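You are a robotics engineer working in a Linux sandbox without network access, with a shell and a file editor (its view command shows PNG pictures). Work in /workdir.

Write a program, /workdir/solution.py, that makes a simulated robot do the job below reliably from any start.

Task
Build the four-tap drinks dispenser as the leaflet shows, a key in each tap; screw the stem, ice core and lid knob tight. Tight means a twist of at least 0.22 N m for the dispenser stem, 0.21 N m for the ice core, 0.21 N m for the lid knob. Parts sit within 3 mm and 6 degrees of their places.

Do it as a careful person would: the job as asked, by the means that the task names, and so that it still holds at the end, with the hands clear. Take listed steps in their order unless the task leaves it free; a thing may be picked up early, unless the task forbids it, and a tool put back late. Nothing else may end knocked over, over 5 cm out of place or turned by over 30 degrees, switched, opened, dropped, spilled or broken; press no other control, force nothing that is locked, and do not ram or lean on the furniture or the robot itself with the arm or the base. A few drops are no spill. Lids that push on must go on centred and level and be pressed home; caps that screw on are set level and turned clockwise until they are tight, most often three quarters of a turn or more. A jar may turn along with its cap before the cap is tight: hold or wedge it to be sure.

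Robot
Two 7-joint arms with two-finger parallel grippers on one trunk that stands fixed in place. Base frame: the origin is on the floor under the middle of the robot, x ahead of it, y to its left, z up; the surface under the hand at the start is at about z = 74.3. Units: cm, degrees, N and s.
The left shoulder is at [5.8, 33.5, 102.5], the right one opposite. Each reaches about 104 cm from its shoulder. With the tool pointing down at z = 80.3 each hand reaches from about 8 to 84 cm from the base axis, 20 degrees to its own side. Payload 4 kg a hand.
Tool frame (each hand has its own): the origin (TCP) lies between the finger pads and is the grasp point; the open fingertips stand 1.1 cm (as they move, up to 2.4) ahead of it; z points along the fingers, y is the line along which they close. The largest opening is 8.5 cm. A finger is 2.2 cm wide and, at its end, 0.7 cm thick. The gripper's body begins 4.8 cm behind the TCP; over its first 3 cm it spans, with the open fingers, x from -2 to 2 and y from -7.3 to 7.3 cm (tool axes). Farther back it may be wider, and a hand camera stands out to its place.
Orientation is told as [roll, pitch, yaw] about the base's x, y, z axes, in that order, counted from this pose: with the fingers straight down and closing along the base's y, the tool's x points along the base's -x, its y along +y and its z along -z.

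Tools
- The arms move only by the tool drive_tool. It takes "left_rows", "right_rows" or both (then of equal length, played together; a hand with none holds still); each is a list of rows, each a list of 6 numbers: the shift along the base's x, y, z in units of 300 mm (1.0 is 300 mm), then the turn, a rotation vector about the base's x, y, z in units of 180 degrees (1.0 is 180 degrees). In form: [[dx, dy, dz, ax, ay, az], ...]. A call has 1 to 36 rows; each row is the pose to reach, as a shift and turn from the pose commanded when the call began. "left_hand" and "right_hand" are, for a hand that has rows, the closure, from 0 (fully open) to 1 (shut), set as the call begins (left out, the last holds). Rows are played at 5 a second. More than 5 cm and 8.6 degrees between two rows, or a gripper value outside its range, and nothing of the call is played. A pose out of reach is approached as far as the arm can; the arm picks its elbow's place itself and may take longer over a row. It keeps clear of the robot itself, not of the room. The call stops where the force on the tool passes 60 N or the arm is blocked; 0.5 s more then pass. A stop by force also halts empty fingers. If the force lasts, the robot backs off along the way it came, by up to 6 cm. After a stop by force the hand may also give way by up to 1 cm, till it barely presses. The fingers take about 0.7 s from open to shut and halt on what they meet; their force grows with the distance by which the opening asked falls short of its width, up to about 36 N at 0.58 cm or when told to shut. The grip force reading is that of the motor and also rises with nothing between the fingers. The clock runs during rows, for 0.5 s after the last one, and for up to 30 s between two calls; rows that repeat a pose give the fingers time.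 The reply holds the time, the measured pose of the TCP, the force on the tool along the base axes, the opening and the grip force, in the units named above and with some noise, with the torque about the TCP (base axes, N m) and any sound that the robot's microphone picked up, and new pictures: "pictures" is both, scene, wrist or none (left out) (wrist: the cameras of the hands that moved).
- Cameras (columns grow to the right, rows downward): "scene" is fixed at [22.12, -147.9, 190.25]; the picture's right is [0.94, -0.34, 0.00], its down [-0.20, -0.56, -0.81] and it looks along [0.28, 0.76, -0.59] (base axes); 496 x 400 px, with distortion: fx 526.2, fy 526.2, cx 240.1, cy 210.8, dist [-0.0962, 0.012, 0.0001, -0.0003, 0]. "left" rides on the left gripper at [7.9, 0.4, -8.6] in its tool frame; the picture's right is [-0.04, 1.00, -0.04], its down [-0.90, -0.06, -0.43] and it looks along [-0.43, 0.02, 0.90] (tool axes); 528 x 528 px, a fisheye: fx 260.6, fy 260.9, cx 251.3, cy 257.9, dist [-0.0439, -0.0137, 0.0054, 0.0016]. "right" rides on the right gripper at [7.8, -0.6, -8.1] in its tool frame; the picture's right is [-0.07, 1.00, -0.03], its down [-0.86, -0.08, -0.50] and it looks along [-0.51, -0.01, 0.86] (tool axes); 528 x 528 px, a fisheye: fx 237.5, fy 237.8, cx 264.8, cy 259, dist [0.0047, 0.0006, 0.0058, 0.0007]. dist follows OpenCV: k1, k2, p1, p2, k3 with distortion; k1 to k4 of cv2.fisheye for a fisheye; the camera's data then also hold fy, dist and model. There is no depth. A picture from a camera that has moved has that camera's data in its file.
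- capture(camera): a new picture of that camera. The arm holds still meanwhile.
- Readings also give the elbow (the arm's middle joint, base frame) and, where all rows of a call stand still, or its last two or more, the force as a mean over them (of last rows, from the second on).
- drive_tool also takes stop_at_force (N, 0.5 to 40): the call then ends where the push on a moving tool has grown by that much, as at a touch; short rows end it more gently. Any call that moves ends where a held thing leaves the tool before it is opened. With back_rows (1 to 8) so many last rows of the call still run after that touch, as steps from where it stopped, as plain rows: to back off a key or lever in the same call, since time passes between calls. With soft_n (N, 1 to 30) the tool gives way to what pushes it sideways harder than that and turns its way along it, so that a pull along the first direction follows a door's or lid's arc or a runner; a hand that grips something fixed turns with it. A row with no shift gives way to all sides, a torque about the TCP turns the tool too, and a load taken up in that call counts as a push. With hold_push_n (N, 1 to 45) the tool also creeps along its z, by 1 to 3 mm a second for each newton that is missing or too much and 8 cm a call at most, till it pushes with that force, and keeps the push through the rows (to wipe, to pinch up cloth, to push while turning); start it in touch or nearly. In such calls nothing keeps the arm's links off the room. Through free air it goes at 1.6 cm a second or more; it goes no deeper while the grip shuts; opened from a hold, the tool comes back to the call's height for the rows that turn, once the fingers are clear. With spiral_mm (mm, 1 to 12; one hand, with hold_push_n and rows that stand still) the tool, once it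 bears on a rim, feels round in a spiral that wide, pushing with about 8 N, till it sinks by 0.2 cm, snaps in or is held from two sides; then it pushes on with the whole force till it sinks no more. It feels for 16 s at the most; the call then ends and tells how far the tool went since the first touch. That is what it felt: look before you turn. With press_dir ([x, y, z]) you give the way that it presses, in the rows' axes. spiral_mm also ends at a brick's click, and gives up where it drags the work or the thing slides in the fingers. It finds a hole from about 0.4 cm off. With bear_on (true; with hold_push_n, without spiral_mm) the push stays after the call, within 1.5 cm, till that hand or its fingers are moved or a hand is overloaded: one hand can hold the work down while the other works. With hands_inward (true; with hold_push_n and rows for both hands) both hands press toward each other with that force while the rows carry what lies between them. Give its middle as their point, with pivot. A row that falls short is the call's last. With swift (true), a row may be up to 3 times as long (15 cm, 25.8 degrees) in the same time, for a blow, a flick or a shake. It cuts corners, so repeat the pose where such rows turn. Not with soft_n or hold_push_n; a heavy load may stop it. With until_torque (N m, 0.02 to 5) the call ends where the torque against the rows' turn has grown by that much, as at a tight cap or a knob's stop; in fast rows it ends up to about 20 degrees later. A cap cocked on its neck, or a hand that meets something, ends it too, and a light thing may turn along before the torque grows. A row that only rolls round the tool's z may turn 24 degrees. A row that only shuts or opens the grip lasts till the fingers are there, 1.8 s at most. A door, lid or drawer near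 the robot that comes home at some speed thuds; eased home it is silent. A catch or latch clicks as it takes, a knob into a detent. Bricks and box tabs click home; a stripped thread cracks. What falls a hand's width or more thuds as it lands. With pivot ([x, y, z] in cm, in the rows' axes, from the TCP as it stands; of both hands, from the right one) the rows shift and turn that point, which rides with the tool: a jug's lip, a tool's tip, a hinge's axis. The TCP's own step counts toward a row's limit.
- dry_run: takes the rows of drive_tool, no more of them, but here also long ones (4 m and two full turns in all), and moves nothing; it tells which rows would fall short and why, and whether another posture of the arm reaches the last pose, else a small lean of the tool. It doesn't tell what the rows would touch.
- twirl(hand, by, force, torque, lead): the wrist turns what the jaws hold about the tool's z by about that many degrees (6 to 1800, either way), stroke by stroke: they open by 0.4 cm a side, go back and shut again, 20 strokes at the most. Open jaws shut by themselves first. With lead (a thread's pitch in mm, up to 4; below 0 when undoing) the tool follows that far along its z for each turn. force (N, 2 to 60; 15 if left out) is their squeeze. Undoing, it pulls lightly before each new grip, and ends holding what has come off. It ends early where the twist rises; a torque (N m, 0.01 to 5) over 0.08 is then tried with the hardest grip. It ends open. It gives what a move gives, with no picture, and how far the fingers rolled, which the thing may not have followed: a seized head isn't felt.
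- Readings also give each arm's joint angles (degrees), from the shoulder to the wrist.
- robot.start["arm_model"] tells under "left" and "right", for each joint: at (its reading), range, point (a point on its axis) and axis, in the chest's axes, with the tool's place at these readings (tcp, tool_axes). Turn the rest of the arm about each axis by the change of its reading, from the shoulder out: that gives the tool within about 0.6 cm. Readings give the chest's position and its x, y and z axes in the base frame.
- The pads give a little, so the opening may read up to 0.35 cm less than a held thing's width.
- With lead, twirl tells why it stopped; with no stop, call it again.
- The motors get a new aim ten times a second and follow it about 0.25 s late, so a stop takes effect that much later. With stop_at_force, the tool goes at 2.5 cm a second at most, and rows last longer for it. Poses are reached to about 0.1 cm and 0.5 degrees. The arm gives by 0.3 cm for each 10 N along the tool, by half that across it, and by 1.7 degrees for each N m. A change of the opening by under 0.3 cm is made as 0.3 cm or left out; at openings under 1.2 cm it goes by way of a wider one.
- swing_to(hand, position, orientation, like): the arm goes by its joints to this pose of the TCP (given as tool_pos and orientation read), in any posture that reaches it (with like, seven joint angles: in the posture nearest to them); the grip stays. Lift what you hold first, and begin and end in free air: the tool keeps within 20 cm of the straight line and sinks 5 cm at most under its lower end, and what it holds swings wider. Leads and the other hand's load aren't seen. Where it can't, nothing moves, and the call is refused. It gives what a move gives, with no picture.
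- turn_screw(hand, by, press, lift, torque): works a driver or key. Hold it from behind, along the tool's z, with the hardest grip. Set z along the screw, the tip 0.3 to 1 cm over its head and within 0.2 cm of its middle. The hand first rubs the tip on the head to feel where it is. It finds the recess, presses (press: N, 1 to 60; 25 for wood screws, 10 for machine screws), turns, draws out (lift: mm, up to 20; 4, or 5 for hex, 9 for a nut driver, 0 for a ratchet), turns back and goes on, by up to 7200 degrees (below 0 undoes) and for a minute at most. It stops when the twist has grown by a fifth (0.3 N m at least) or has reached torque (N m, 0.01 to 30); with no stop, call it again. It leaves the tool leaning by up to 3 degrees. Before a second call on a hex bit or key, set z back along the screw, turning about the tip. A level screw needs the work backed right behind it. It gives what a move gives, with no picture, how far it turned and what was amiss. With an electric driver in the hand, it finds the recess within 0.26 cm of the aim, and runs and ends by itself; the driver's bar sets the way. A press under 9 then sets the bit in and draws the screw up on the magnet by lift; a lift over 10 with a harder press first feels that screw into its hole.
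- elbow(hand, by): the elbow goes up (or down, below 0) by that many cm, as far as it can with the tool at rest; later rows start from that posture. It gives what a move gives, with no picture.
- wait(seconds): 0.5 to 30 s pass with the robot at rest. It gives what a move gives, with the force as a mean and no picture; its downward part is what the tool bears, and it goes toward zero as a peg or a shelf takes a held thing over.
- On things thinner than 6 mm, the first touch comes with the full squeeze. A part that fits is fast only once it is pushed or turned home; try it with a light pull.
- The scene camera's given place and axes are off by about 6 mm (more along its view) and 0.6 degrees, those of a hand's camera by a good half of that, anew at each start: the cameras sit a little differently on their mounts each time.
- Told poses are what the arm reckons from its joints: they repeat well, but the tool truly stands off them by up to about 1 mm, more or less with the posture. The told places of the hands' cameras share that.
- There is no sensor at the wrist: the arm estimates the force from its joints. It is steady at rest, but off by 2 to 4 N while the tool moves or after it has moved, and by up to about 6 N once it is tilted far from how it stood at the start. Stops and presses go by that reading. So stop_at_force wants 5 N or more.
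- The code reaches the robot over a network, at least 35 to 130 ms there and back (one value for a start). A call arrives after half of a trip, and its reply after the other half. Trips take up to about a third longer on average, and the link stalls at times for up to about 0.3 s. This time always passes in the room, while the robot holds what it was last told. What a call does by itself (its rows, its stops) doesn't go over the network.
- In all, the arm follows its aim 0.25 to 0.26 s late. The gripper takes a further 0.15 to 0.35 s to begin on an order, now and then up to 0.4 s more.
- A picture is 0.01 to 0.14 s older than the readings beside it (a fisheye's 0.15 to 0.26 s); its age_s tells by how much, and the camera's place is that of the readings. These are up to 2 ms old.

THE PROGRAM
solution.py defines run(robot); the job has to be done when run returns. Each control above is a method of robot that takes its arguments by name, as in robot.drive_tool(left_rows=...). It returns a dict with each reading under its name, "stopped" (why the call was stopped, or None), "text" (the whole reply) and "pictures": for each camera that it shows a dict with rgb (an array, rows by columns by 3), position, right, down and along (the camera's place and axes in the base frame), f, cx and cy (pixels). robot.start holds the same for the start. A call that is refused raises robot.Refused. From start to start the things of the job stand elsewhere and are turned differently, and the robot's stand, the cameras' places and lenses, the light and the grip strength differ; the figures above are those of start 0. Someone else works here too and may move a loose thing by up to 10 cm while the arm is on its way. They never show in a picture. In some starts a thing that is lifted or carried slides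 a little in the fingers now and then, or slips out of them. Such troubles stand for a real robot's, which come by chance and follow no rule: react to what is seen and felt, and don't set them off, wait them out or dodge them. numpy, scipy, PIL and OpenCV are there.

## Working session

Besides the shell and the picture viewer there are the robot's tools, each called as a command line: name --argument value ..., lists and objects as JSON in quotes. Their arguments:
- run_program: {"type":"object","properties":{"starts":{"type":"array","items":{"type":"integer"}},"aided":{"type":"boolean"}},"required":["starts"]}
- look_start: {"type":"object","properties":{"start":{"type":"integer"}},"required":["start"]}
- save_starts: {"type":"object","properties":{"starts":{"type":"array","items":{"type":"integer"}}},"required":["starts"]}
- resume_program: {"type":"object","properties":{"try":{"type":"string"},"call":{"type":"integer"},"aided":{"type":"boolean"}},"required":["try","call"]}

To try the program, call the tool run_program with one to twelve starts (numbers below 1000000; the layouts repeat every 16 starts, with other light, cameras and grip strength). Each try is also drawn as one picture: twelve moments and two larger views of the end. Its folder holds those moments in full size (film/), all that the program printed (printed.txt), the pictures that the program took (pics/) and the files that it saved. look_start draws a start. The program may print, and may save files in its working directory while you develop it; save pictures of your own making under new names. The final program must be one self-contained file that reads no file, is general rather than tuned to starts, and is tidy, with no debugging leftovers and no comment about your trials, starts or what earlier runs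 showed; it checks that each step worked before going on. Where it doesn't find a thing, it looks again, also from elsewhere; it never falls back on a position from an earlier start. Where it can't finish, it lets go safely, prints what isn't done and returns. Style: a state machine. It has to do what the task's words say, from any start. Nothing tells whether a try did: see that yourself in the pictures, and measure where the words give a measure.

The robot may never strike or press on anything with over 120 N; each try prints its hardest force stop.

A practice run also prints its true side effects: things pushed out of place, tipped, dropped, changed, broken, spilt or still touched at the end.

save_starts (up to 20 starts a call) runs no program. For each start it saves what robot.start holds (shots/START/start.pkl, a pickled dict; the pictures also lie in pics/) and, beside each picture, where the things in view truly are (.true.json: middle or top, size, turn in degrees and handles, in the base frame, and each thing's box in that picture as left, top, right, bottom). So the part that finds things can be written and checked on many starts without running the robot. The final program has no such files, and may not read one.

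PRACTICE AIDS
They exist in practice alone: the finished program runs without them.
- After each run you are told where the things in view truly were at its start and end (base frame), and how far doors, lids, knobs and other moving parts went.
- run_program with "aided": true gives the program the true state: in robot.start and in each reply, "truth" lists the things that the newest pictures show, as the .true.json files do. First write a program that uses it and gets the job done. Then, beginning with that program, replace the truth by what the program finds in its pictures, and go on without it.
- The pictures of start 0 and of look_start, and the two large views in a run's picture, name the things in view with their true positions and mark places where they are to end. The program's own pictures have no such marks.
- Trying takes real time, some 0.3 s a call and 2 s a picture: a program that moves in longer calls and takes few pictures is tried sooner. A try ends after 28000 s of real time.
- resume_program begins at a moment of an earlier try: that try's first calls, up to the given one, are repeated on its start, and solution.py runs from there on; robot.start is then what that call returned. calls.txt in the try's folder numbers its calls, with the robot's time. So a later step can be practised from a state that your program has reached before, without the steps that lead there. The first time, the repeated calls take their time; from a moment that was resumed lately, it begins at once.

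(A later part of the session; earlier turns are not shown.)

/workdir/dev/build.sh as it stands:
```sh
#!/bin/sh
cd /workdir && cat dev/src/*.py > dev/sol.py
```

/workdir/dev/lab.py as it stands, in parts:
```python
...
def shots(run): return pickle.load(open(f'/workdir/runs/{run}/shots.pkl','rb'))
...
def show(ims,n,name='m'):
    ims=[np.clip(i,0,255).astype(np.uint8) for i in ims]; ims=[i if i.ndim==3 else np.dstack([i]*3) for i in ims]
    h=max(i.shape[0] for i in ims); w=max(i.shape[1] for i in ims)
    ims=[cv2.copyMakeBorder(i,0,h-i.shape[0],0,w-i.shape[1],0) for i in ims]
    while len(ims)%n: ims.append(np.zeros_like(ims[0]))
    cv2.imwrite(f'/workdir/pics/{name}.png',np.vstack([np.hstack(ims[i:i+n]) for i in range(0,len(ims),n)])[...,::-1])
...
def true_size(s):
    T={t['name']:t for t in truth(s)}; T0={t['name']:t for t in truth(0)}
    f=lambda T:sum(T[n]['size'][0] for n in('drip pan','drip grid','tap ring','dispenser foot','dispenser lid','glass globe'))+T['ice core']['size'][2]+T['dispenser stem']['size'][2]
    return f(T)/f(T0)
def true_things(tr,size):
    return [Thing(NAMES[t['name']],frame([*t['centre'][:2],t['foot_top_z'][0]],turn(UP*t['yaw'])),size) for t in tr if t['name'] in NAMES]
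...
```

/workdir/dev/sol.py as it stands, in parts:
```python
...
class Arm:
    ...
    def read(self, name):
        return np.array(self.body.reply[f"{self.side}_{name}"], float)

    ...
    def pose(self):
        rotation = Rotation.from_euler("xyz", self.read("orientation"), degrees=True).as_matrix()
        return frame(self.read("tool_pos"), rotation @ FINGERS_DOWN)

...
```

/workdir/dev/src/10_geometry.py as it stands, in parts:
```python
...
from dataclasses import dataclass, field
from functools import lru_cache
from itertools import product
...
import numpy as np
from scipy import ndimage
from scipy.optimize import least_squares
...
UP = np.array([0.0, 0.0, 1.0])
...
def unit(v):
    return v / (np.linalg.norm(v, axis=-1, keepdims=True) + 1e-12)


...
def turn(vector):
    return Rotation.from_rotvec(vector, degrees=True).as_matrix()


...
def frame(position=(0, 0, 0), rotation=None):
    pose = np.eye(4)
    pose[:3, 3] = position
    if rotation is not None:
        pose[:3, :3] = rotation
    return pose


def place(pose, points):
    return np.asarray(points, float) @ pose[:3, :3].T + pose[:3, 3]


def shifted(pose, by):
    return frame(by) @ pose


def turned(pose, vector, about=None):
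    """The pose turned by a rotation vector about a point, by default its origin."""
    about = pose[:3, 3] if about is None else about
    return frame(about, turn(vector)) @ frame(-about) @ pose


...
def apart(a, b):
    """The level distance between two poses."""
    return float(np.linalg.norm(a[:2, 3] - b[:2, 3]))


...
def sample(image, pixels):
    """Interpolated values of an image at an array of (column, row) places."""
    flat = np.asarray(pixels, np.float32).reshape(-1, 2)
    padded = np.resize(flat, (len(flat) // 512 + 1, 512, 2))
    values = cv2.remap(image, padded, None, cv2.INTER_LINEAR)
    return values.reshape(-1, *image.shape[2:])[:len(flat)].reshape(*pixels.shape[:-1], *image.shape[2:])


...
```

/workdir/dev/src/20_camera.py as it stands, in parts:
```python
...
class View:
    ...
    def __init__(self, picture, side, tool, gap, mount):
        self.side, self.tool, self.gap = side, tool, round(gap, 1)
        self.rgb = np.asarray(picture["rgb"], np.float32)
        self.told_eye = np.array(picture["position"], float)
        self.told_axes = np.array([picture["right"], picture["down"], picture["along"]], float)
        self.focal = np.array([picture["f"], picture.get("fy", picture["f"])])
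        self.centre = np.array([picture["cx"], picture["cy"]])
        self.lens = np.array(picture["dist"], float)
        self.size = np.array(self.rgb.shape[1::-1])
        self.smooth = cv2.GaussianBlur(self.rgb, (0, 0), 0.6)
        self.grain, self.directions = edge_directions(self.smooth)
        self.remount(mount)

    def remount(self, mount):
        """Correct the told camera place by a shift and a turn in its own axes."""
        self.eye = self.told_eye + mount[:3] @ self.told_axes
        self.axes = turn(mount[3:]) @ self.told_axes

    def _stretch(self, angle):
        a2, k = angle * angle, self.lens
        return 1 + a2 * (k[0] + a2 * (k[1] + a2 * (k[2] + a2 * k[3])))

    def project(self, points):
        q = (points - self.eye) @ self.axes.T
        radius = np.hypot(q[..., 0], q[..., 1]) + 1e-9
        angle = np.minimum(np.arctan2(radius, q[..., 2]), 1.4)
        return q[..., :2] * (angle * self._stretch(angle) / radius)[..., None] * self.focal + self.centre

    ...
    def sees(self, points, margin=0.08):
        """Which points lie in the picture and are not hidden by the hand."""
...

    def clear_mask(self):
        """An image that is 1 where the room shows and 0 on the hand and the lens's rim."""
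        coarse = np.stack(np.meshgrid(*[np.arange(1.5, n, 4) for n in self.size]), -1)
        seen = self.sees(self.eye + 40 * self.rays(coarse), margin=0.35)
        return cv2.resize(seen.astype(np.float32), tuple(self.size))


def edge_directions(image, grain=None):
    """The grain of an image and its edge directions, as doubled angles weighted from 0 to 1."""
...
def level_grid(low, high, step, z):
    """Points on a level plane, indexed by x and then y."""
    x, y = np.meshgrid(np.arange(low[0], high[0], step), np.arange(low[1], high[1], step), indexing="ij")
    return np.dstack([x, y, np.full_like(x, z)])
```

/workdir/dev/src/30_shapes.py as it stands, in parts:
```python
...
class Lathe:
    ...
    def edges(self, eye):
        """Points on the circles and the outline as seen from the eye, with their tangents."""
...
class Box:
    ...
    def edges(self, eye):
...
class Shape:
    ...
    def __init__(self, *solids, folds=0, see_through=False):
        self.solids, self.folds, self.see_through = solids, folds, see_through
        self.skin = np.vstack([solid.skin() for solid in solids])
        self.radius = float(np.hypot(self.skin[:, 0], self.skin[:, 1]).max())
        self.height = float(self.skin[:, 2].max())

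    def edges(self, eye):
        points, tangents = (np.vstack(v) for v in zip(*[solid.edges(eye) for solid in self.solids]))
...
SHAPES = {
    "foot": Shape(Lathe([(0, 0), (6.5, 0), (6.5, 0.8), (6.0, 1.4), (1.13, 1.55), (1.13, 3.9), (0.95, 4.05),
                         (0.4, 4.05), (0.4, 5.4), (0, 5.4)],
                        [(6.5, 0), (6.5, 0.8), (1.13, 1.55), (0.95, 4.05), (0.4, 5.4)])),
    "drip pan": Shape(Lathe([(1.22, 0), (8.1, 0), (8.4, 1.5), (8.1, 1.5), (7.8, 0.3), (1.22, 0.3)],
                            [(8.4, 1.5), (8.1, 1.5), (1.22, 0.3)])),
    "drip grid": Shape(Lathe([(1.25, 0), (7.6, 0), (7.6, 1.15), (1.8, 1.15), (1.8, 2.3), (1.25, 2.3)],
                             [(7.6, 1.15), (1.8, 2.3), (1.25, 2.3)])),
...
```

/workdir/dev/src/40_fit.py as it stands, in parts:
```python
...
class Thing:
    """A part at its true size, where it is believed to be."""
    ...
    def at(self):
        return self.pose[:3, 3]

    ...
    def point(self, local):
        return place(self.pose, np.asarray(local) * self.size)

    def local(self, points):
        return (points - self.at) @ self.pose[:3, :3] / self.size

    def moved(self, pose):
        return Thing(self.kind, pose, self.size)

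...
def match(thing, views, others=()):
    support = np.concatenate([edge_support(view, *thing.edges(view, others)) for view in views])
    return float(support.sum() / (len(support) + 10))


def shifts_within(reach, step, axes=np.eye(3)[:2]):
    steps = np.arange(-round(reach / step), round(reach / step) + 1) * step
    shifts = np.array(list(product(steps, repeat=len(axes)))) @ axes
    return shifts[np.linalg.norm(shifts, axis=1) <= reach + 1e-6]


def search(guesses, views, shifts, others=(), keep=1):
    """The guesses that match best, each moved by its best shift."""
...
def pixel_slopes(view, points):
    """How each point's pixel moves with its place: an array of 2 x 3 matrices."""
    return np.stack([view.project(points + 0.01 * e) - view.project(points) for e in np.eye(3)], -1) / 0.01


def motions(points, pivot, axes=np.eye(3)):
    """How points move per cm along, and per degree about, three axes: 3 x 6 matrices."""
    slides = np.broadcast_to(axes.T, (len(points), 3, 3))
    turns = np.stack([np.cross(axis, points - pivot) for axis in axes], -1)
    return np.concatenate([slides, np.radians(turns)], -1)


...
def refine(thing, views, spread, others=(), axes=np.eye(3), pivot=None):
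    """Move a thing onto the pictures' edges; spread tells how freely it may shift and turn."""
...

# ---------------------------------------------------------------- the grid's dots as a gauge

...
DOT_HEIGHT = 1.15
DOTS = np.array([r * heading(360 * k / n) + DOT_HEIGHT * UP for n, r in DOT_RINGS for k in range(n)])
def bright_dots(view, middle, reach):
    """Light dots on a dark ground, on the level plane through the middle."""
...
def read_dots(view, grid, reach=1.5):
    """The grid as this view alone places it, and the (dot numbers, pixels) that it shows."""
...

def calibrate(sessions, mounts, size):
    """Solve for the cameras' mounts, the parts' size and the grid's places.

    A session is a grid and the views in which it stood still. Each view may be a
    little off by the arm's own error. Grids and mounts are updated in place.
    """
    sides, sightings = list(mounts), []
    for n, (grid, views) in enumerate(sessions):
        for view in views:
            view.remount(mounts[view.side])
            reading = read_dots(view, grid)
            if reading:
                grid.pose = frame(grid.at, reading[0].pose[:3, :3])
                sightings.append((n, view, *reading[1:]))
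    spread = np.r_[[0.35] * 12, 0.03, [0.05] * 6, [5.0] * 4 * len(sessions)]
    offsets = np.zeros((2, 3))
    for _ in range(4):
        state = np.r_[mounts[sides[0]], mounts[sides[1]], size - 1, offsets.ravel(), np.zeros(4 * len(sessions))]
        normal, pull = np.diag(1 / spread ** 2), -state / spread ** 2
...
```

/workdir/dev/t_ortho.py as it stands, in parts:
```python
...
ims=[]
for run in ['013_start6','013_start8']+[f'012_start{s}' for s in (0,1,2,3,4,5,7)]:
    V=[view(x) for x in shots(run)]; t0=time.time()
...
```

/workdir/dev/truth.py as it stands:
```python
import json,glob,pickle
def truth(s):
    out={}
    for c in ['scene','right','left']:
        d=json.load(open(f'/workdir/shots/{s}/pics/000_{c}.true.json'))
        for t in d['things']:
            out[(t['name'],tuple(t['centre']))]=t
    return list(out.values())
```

View /workdir/pics/m.png

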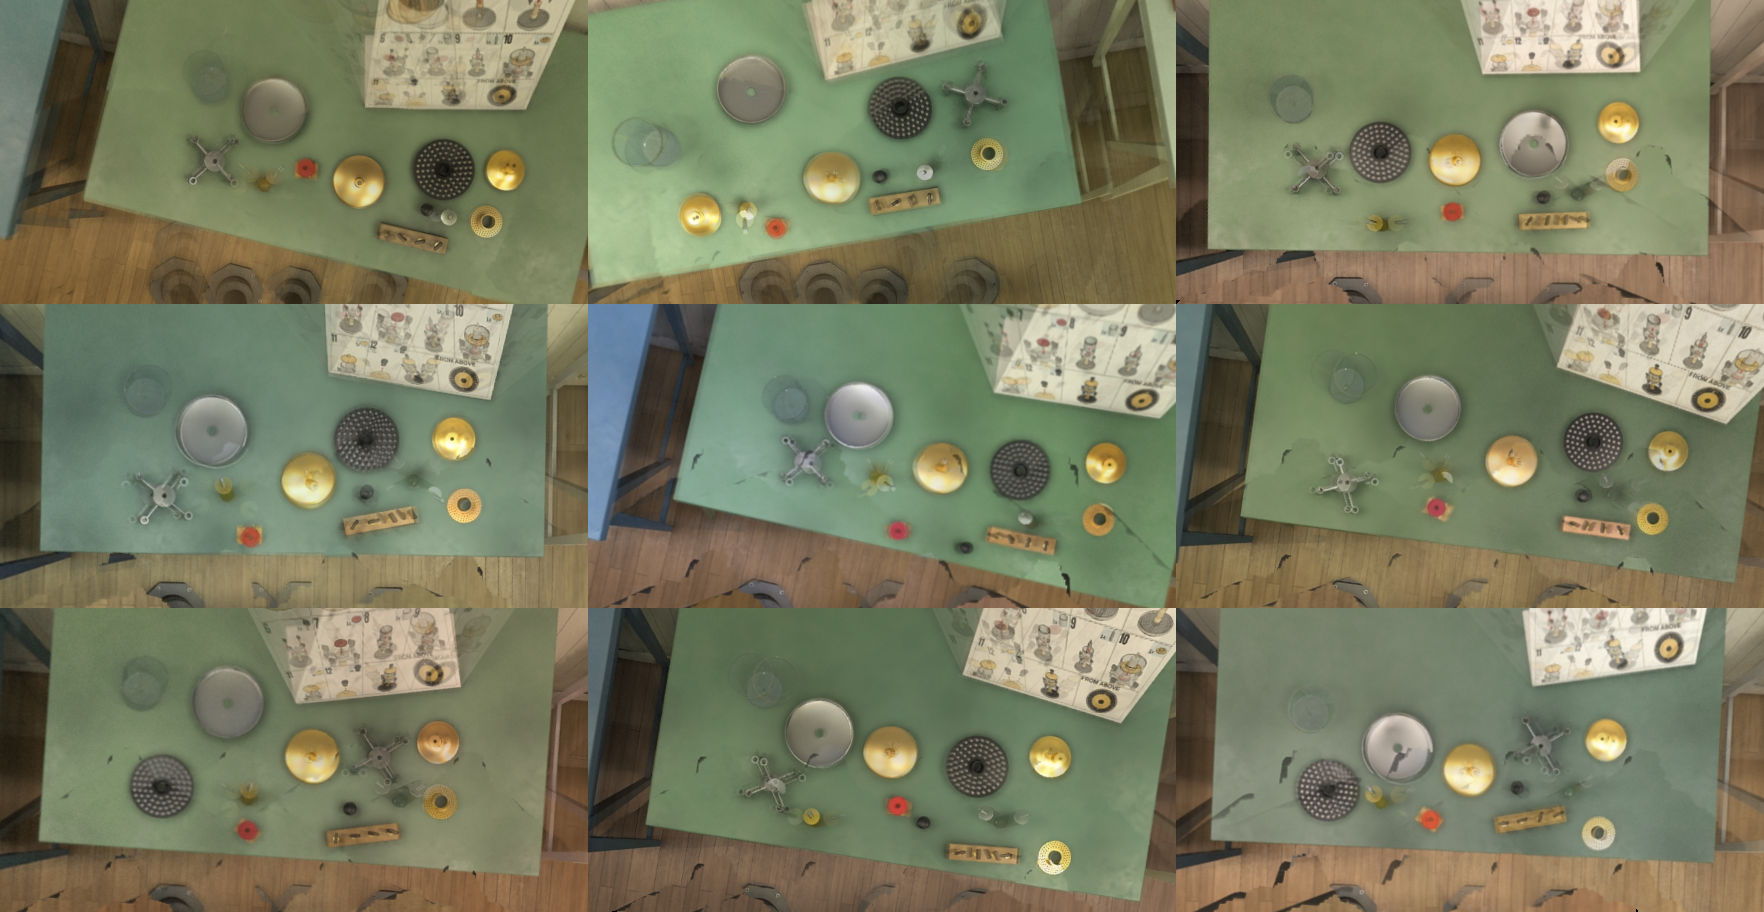

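```bash
cd /workdir/dev && python - <<'E'
p='src/40_fit.py'; s=open(p).read()
i=s.index("# ---------------------------------------------------------------- the grid's dots")
open(p,'w').write(s[:i]+'''def settle(thing, views, reach, others=(), rise=0.0):
    """The best fit of a standing thing within a level distance of where it is believed to be."""
    step = 1.3 * min(np.linalg.norm(view.eye - thing.middle) / view.focal[0] for view in views)
    turns = thing.shape.turns * np.array([0, -0.5, 0.5]) if thing.shape.folds else [0]
    guesses = [thing.moved(turned(thing.pose, UP * angle)) for angle in turns]
    found = search(guesses, views, shifts_within(reach, step), others)[0]
    return refine(found, views, np.array([0.3, 0.3, rise, 0, 0, 3 if thing.shape.folds else 0]), others)


def best_views(thing, views, count):
    """The nearest views that show nearly all of a thing."""
    skin = thing.point(thing.shape.skin[::3])
    showing = [view for view in views if view.sees(skin).mean() > 0.85]
    return sorted(showing, key=lambda view: np.linalg.norm(view.eye - thing.middle))[:count]


''')
t=s[i:]
t=t.replace("the grid's dots as a gauge","calibrating the cameras")
j=t.index("def calibrate(")
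t=t[:j]+'''def read_marks(view, thing):
    """Points of a thing, in its own frame, and the pixels at which the view shows them."""
    if thing.kind == "drip grid":
        reading = read_dots(view, thing)
        if reading:
            thing.pose = frame(thing.at, reading[0].pose[:3, :3])
            return DOTS[reading[1]], reading[2]
    elif best_views(thing, [view], 1) and unit(view.eye - thing.middle)[2] > 0.7:
        seen = settle(thing, [view], 1.0)
        if seen.match > 0.35:
            mark = seen.edges(view)[0].mean(0, keepdims=True)
            return seen.local(mark), view.project(mark)
    return None


def calibrate(sightings, mounts, size):
    """Solve for the cameras' mounts, the places of the things sighted, and their size, which it returns.

    A sighting is (thing, view, points, pixels). Each view may be a little off by
    the arm's own error. Things, views and mounts are updated in place.
    """
    sides, things = list(mounts), list(dict.fromkeys(sighting[0] for sighting in sightings))
    spread = np.r_[[0.35] * 12, 0.03, [0.05] * 6, [5.0] * 4 * len(things)]
    offsets = np.zeros((2, 3))
    for leeway in (30, 10, 4, 2, 2):
        state = np.r_[mounts[sides[0]], mounts[sides[1]], size - 1, offsets.ravel(), np.zeros(4 * len(things))]
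        normal, pull = np.diag(1 / spread ** 2), -state / spread ** 2
        for thing, view, marks, pixels in sightings:
            n, k = things.index(thing), sides.index(view.side)
            view.remount(mounts[view.side])
            points = thing.point(marks) + offsets[k]
            moves = np.zeros((len(points), 3, len(spread) + 6))
            moves[..., 6 * k:6 * k + 6] = motions(points, view.eye, view.axes) * [-1, -1, -1, 1, 1, 1]
            moves[..., 12] = (points - thing.at) / size * (len(points) > 1)
            moves[..., 13 + 3 * k:16 + 3 * k] = np.eye(3)
            moves[..., 19 + 4 * n:23 + 4 * n] = motions(points, thing.at)[..., [0, 1, 2, 5]] * [1, 1, 1, len(points) > 1]
            moves[..., -6:] = motions(points, view.tool[:3, 3]) * [0.03, 0.03, 0.03, 0.07, 0.07, 0.07]
            miss = pixels - view.project(points)
            usual = np.median(miss, axis=0)
            trust = 3 / (1 + ((miss - usual) ** 2).sum(1))
            rows = (pixel_slopes(view, points) @ moves * trust[:, None, None]).reshape(2 * len(points), -1)
            rows, own = rows[:, :-6], rows[:, -6:]
            rest = rows - own @ np.linalg.solve(own.T @ own + np.eye(6), own.T @ rows)
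            rest /= 1 + usual @ usual / leeway ** 2
            normal, pull = normal + rest.T @ rows, pull + rest.T @ (miss * trust[:, None]).ravel()
        step = np.linalg.solve(normal, pull)
        for k, side in enumerate(sides):
            mounts[side] += step[6 * k:6 * k + 6]
        size += step[12]
        offsets += step[13:19].reshape(2, 3)
        for thing, move in zip(things, step[19:].reshape(-1, 4)):
            thing.pose, thing.size = shifted(turned(thing.pose, UP * move[3]), move[:3]), size
    return size


'''
open('src/45_calibrate.py','w').write(t)
p='src/30_shapes.py'; s=open(p).read()
s=s.replace('''        self.height = float(self.skin[:, 2].max())
''','''        self.height = float(self.skin[:, 2].max())
        self.turns = min(15.0, math.degrees(0.5 / self.radius))
''')
open(p,'w').write(s)
p='src/20_camera.py'; s=open(p).read()
a=s.index("        self.remount(mount)"); b=s.index("    def _stretch")
s=s[:a]+'''        self.mount = mount

    @property
    def eye(self):
        """The camera's place, corrected by the mount: a shift and a turn in its own axes."""
        return self.told_eye + self.mount[:3] @ self.told_axes

    @property
    def axes(self):
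        return cv2.Rodrigues(np.radians(self.mount[3:]))[0] @ self.told_axes

'''+s[b:]
s=s.replace('''    def clear_mask(self):''','''    @cached_property
    def clear_mask(self):''')
open(p,'w').write(s)
p='src/45_calibrate.py'; s=open(p).read()
s=s.replace("            view.remount(mounts[view.side])\n","").replace("Things, views and mounts","Things and mounts")
open(p,'w').write(s)
p='src/10_geometry.py'; s=open(p).read()
s=s.replace("import lru_cache","import cached_property, lru_cache").replace("from scipy import ndimage","from scipy import fft, ndimage")
open(p,'w').write(s)
E
cat > src/50_find.py <<'E'
# ---------------------------------------------------------------- finding things

MAP_LOW, MAP_HIGH, MAP_STEP = np.array([30.0, -96.0]), np.array([118.0, 80.0]), 0.16


def find_grid(views, z):
    """The drip grid, known by its crowd of dots."""
    dots = np.vstack([bright_dots(view, np.r_[view.eye[:2], z + DOT_HEIGHT], 22) for view in views])
    if len(dots) < 30:
        return None
    middle = dots[cKDTree(dots).query_ball_point(dots, 7.5, return_length=True).argmax()]
    crowd = dots[np.linalg.norm(dots - middle, axis=1) < 11]
    middle = np.percentile(crowd, (4, 96), axis=0).mean(0)
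    grid = Thing("drip grid", frame(middle - DOT_HEIGHT * UP), 1.0)
    readings = [reading for view in best_views(grid, views, 4) if (reading := read_dots(view, grid, 2.5))]
    return max(readings, key=lambda reading: len(reading[1]))[0] if readings else None


def outline_spectra(guess, cells):
    """The Fourier transforms of a thing's level edges as seen from above, by their height."""
    points, tangents = guess.shape.edges(guess.local(guess.middle + [0.1, 0.1, 200]))
    points, tangents = guess.point(points), tangents @ guess.pose[:3, :3].T
    across = (tangents[:, 0] - 1j * tangents[:, 1]) ** 2 / len(points)
    index = np.round((points - guess.middle)[:, :2] / MAP_STEP).astype(int)
    levels, spectra = np.round(points[:, 2] / 0.6).astype(int), {}
    for level in np.unique(levels):
        outline = np.zeros((cells, cells), np.complex64)
        np.add.at(outline, tuple(index[levels == level].T), across[levels == level])
        spectra[0.6 * level] = fft.fft2(outline).conj()
    return spectra


def candidates(guesses, views, allowed, count):
    """For each kind among the guesses, the places where its outline shows best in the views."""
    cells, coarse = 320, 2 * MAP_STEP
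    shape = np.ceil((MAP_HIGH - MAP_LOW) / coarse).astype(int)
    scores, weights = np.zeros((len(guesses), *shape), np.float32), np.full(shape, 0.15, np.float32)
    outlines = [outline_spectra(guess, cells) for guess in guesses]
    for view in views:
        corner = np.clip(np.round((view.eye[:2] - MAP_LOW) / coarse).astype(int) - cells // 4, 0, shape - cells // 2)
        low, window = MAP_LOW + corner * coarse, tuple(slice(c, c + cells // 2) for c in corner)
        plane, spectra = level_grid(low, low + (cells - 0.5) * MAP_STEP, MAP_STEP, 0), {}
        for z in set().union(*outlines):
            pixels = view.project(plane + z * UP)
            directions = edge_directions(sample(view.smooth, pixels), view.grain)[1]
            spectra[z] = fft.fft2((directions[..., 0] + 1j * directions[..., 1]) * sample(view.clear_mask, pixels))
        ground = plane[::2, ::2] + guesses[0].at[2] * UP
        clear = ndimage.uniform_filter(sample(view.clear_mask, view.project(ground)), 25)
        weight = clear ** 4 * np.exp(-((ground - view.eye)[..., :2] ** 2).sum(-1) / 17 ** 2)
        weights[window] += weight
        for score, outline in zip(scores, outlines):
            response = fft.ifft2(sum(spectra[z] * outline[z] for z in outline)).real
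            score[window] += weight * cv2.dilate(response, np.ones((5, 5)))[::2, ::2]
    places = MAP_LOW + np.moveaxis(np.indices(shape), 0, -1) * coarse
    scores = ndimage.uniform_filter(scores / weights, (1, 3, 3)) * allowed(places)
    found = []
    for kind in dict.fromkeys(guess.kind for guess in guesses):
        numbers = [n for n, guess in enumerate(guesses) if guess.kind == kind]
        best = scores[numbers].max(0)
        for _ in range(count):
            i, j = np.unravel_index(best.argmax(), best.shape)
            guess = guesses[numbers[scores[numbers, i, j].argmax()]]
            found.append(guess.moved(shifted(guess.pose, np.r_[places[i, j] - guess.middle[:2], 0])))
            best[np.linalg.norm(places - places[i, j], axis=-1) < 2.0] = -1
    return found


def confirm(thing, views, others=()):
    """The thing where its nearest views place it, each on its own, with their mean match."""
    fits = [settle(thing, [view], 0.7, others) for view in best_views(thing, views, 4)]
    if not fits:
        return thing.moved(thing.pose)
    best = max(fits, key=lambda fit: fit.match)
    return Thing(thing.kind, frame(np.median([fit.at for fit in fits], axis=0), best.pose[:3, :3]), thing.size,
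                 sum(fit.match for fit in fits) / (len(fits) + 0.3))


def standing(kind, z, size):
    """A kind of thing standing on a level, turned in every way that makes a difference."""
    shape = SHAPES[kind]
    yaws = np.arange(0, 360 / shape.folds, shape.turns) if shape.folds else [0]
    return [Thing(kind, frame(z * UP, turn(UP * yaw)), size) for yaw in yaws]


class Table:
    """The table's top, known by its colour, and the leaflet that stands on it."""
    STEP = 0.5

    def __init__(self, views, grid):
        self.z = grid.at[2]
        ground = level_grid(MAP_LOW, MAP_HIGH, self.STEP, self.z)
        tints, weights = [], []
        for view in views:
            pixels = view.project(ground)
            colour = np.log(sample(cv2.blur(view.rgb, (3, 3)), pixels) + 8)
            tints.append(np.dstack([colour[..., 0] - colour[..., 1], colour[..., 2] - colour[..., 1],
                                    0.15 * colour[..., 1]]))
            weights.append((sample(view.clear_mask, pixels) > 0.99) * unit(view.eye - ground)[..., 2] ** 6)
        middle = (np.abs(ground[..., 0] - grid.at[0]) < 12) & (np.abs(ground[..., 1] + 10) < 35)
        votes = 0
        for view, tint, weight in zip(views, tints, weights):
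            usual = np.median(np.vstack([t[middle & (w > 0.1)] for v, t, w in zip(views, tints, weights)
                                         if v.side == view.side]), axis=0)
            votes += weight * (np.linalg.norm(tint - usual, axis=-1) < 0.11)
        self.bare = ndimage.binary_opening(votes > 0.5 * sum(weights) + 0.002, iterations=3)
        labels, _ = ndimage.label(self.bare)
        self.bare = labels == np.bincount(labels[middle & self.bare]).argmax()
        hull = cv2.convexHull(cv2.findNonZero(self.bare.astype(np.uint8)))
        top = cv2.fillConvexPoly(np.zeros(self.bare.shape, np.uint8), hull, 1)
        self.margins = ndimage.distance_transform_edt(np.pad(top, 1))[1:-1, 1:-1].astype(np.float32) * self.STEP
        self.covered = ndimage.binary_opening((top > 0) & (votes < 0.2 * sum(weights)), iterations=4)
        self.ground = ground

    def margin(self, points):
        """How far inside the table's edge the points lie."""
        return sample(self.margins, ((points[..., :2] - MAP_LOW) / self.STEP)[..., ::-1])


E
./build.sh; cat > t_find.py <<'E'
from lab import *
import time
ims=[]
runs=sys.argv[1:] or ['013_start6','013_start8']+[f'012_start{s}' for s in (0,1,2,3,4,5,7)]
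for run in runs:
    s=int(run.split('start')[1]); ts=true_size(s); TT=true_things(truth(s),ts)
    m={'left':np.zeros(6),'right':np.zeros(6)}
    V=[view(x,m[x['side']]) for x in shots(run)]; t0=time.time()
    g=find_grid(V,74.3); g.pose[2,3]=74.3; g.size=1.0
    size=calibrate([(g,v,*r) for v in V if (r:=read_marks(v,g))],m,1.0); t1=time.time()
    T=Table(V,g); ims.append(np.dstack([T.covered*255,T.bare*200,(T.margins>0)*120])[::-1,::-1])
    G=[x for k in SHAPES if k not in('drip grid','key') for x in standing(k,T.z+(1.1 if k=='seal' else 0),size)]
    C=candidates(G,V,lambda p:(T.margin(p)>1)&(np.linalg.norm(p-g.at[:2],axis=-1)>9),4); t2=time.time()
    C=[confirm(c,V) for c in C]
    print(run,round(size/ts,3),round(T.z-TT[0].at[2],2),len(G),[round(x,1) for x in(t1-t0,t2-t1,time.time()-t2)])
    out=[]
    for k in dict.fromkeys(c.kind for c in C):
        o=[]
        for c in C:
            if c.kind==k:
                n=min(TT,key=lambda t:apart(t.pose,c.pose)-(t.kind==k)*.6); d=apart(n.pose,c.pose)
                if n.kind==k and d<.8: o.append(f'*{c.match:.2f}')
                elif c.match>.3: o.append(f'{n.kind[-4:] if d<8 else "?"}{c.match:.2f}')
                else: o.append('.')
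        out.append(k[-4:]+':'+' '.join(o).replace('0.','.'))
    print('  ',' | '.join(out))
show(ims,3)
E
python t_find.py
```

```text
013_start6 1.001 0.02 89 [0.8, 3.8, 2.3]
   foot:*.63 . . . |  pan:*.62  pan.41 . . | stem:core.40 *.50 . . | ring:*.47 . . . | seal:*.69 ?.38 lid.39 . | lobe:*.34 . . . | core:*.57 . . . | iner:*.51 . . seal.31 | lid:*.62 . . . | knob:iner.50 *.62 ?.41 foot.45 | lock:*.56 key.40 key.41 .
013_start8 1.002 -0.03 89 [0.9, 3.7, 2.4]
   foot:*.62 . . . |  pan:*.65  pan.41  pan.42 . | stem:*.59 . core.35 . | ring:*.55 . . . | seal:*.73 knob.33 lid.36 stem.35 | lobe:*.51 . . . | core:*.48 stem.49 . . | iner:*.61 lid.39 . . | lid:*.70 . . . | knob:iner.66 *.68 lid.47 foot.38 | lock:*.63 key.45 key.46 key.34
012_start0 1.0 0.01 89 [0.5, 2.1, 2.4]
   foot:*.62 . . . |  pan:*.72 . . . | stem:*.56 . . . | ring:*.48 . . . | seal:*.70 knob.33 ?.41 . | lobe:*.46 . . . | core:. . . . | iner:*.62 knob.32 . . | lid:*.69 . . . | knob:*.62 iner.47 key.37 lid.37 | lock:*.61 key.45 key.42 key.36
012_start1 1.0 0.55 89 [0.5, 2.1, 2.4]
   foot:*.62 . . . |  pan:*.73  pan.34  pan.36  pan.39 | stem:. . *.52 . | ring:*.60 . . . | seal:*.67 ?.37 . knob.35 | lobe:*.36 . . . | core:. . stem.41 . | iner:*.59 . seal.41 . | lid:*.70 . . . | knob:iner.47 *.63 ?.45 key.38 | lock:*.62 key.43 lock.47 key.34
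012_start2 1.0 0.06 89 [0.5, 2.2, 2.2]
   foot:*.61 . . . |  pan:*.71  pan.39  pan.39  pan.36 | stem:*.48 core.34 . . | ring:*.61 . . . | seal:*.70 ?.38 . . | lobe:*.52 . . . | core:*.50 . . . | iner:*.54 . . knob.31 | lid:*.59 . . . | knob:iner.59 *.64 foot.34 core.32 | lock:key.59 key.50 key.53 key.39
012_start3 1.003 0.03 89 [0.5, 1.8, 2.1]
   foot:*.65 . . . |  pan:*.75  pan.40  pan.38  pan.38 | stem:*.52 . . . | ring:*.60 . . . | seal:*.66 ?.40 . . | lobe:*.49 . . . | core:. . . *.44 | iner:*.58 . seal.45 . | lid:*.63 . . . | knob:iner.51 *.63 lid.33 ?.30 | lock:*.64 key.48 key.53 key.37
012_start4 1.001 -0.34 89 [0.5, 2.1, 2.1]
   foot:*.60 . . . |  pan:*.57  pan.33 . . | stem:. *.47 . . | ring:*.54 . . . | seal:*.62 . . . | lobe:*.30 . . . | core:. . stem.34 . | iner:*.51 . . . | lid:*.64 . . . | knob:*.63 iner.46 lid.34 foot.35 | lock:key.56 key.39 key.39 ?.30
012_start5 1.002 0.33 89 [0.5, 1.9, 2.1]
   foot:*.67 . . . |  pan:*.76  pan.37 . . | stem:*.59 . . . | ring:*.61 . . . | seal:*.72 ?.38 stem.40 . | lobe:*.38 . . . | core:stem.43 . . . | iner:. *.67 . seal.45 | lid:*.68 . . . | knob:*.67 iner.51 ?.44 foot.37 | lock:*.60 key.43 key.44 key.39
012_start7 1.003 0.36 89 [0.4, 1.9, 2.0]
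   foot:*.61 . . . |  pan: pan.70  pan.40 .  pan.43 | stem:*.51 . . . | ring:*.54 . . . | seal:*.71 . . ?.40 | lobe:lobe.36 . . . | core:stem.36 . . . | iner:*.62 seal.45 . . | lid:*.65 . . . | knob:iner.48 *.63 seal.36 key.31 | lock:*.59 key.38 key.40 key.32
```

View /workdir/pics/m.png

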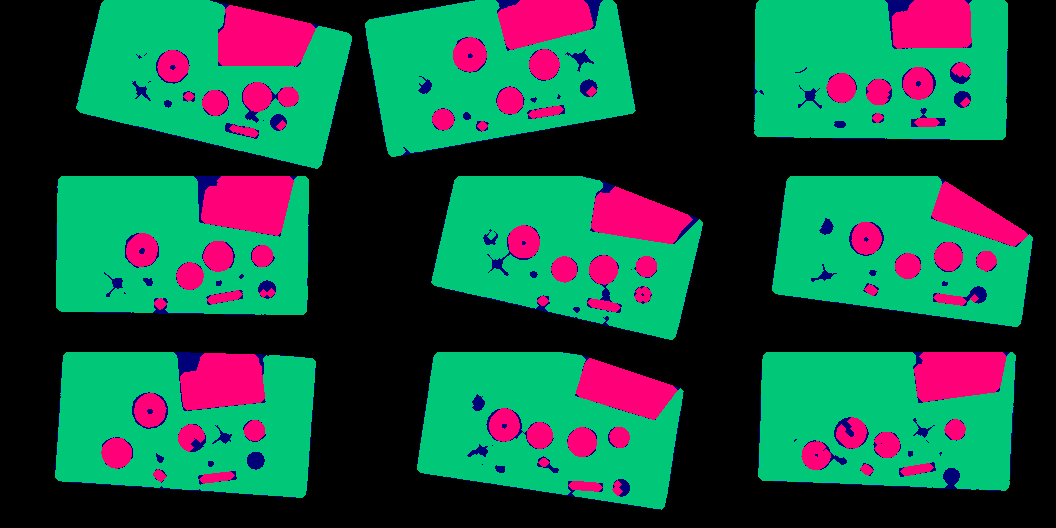

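```bash
cd /workdir/dev && cat > t_col.py <<'E'
from lab import *
acc={}
for run in ['013_start6','013_start8']+[f'012_start{s}' for s in (0,1,2,3,4,5,7)]:
    s=int(run.split('start')[1]); ts=true_size(s); TT=true_things(truth(s),ts)
    V=[view(x) for x in shots(run)]
    for t in TT:
        cs=[]
        for v in best_views(t,V,4):
            f=settle(t,[v],.7) if t.kind!='key' else t
            P=f.middle+.7*(f.point(f.shape.skin)-f.middle)
            c=np.log(sample(v.smooth,v.project(P))+8); cs.append(np.median(np.c_[c[:,0]-c[:,1],c[:,1]-c[:,2],c[:,1]],0))
        acc.setdefault(t.kind,[]).append(np.median(cs,0))
for k,a in acc.items(): print(k,np.min(a,0),np.median(a,0),np.max(a,0))
E
python t_col.py
```

```text
foot [0.13 0.45 4.82] [0.18 0.56 5.04] [0.21 0.65 5.23]
drip pan [-0.02 -0.02  4.74] [0.03 0.12 4.94] [0.07 0.21 5.2 ]
drip grid [-0.01  0.06  4.  ] [0.03 0.09 4.31] [0.06 0.2  4.53]
tap ring [-0.07 -0.02  4.63] [-0.02  0.14  4.76] [0.05 0.18 4.98]
key [0.08 0.23 4.2 ] [0.17 0.4  4.56] [0.21 0.52 5.14]
seal [ 0.72 -0.15  4.14] [0.85 0.26 4.37] [1.   0.48 4.57]
globe [-0.19  0.05  4.72] [-0.12  0.19  4.8 ] [-0.08  0.26  5.02]
strainer [0.05 0.3  4.73] [0.15 0.59 4.89] [0.24 0.8  5.24]
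lid [0.14 0.53 4.81] [0.16 0.69 5.09] [0.31 0.85 5.37]
stem [0.03 0.36 4.51] [0.08 0.67 4.73] [0.21 0.82 5.34]
ice core [-0.1   0.12  4.53] [-0.01  0.26  4.74] [0.04 0.3  4.81]
knob [-0.02  0.03  3.98] [0.03 0.1  4.21] [0.07 0.17 4.41]
key block [0.13 0.27 4.75] [0.17 0.4  4.96] [0.24 0.47 5.07]
```

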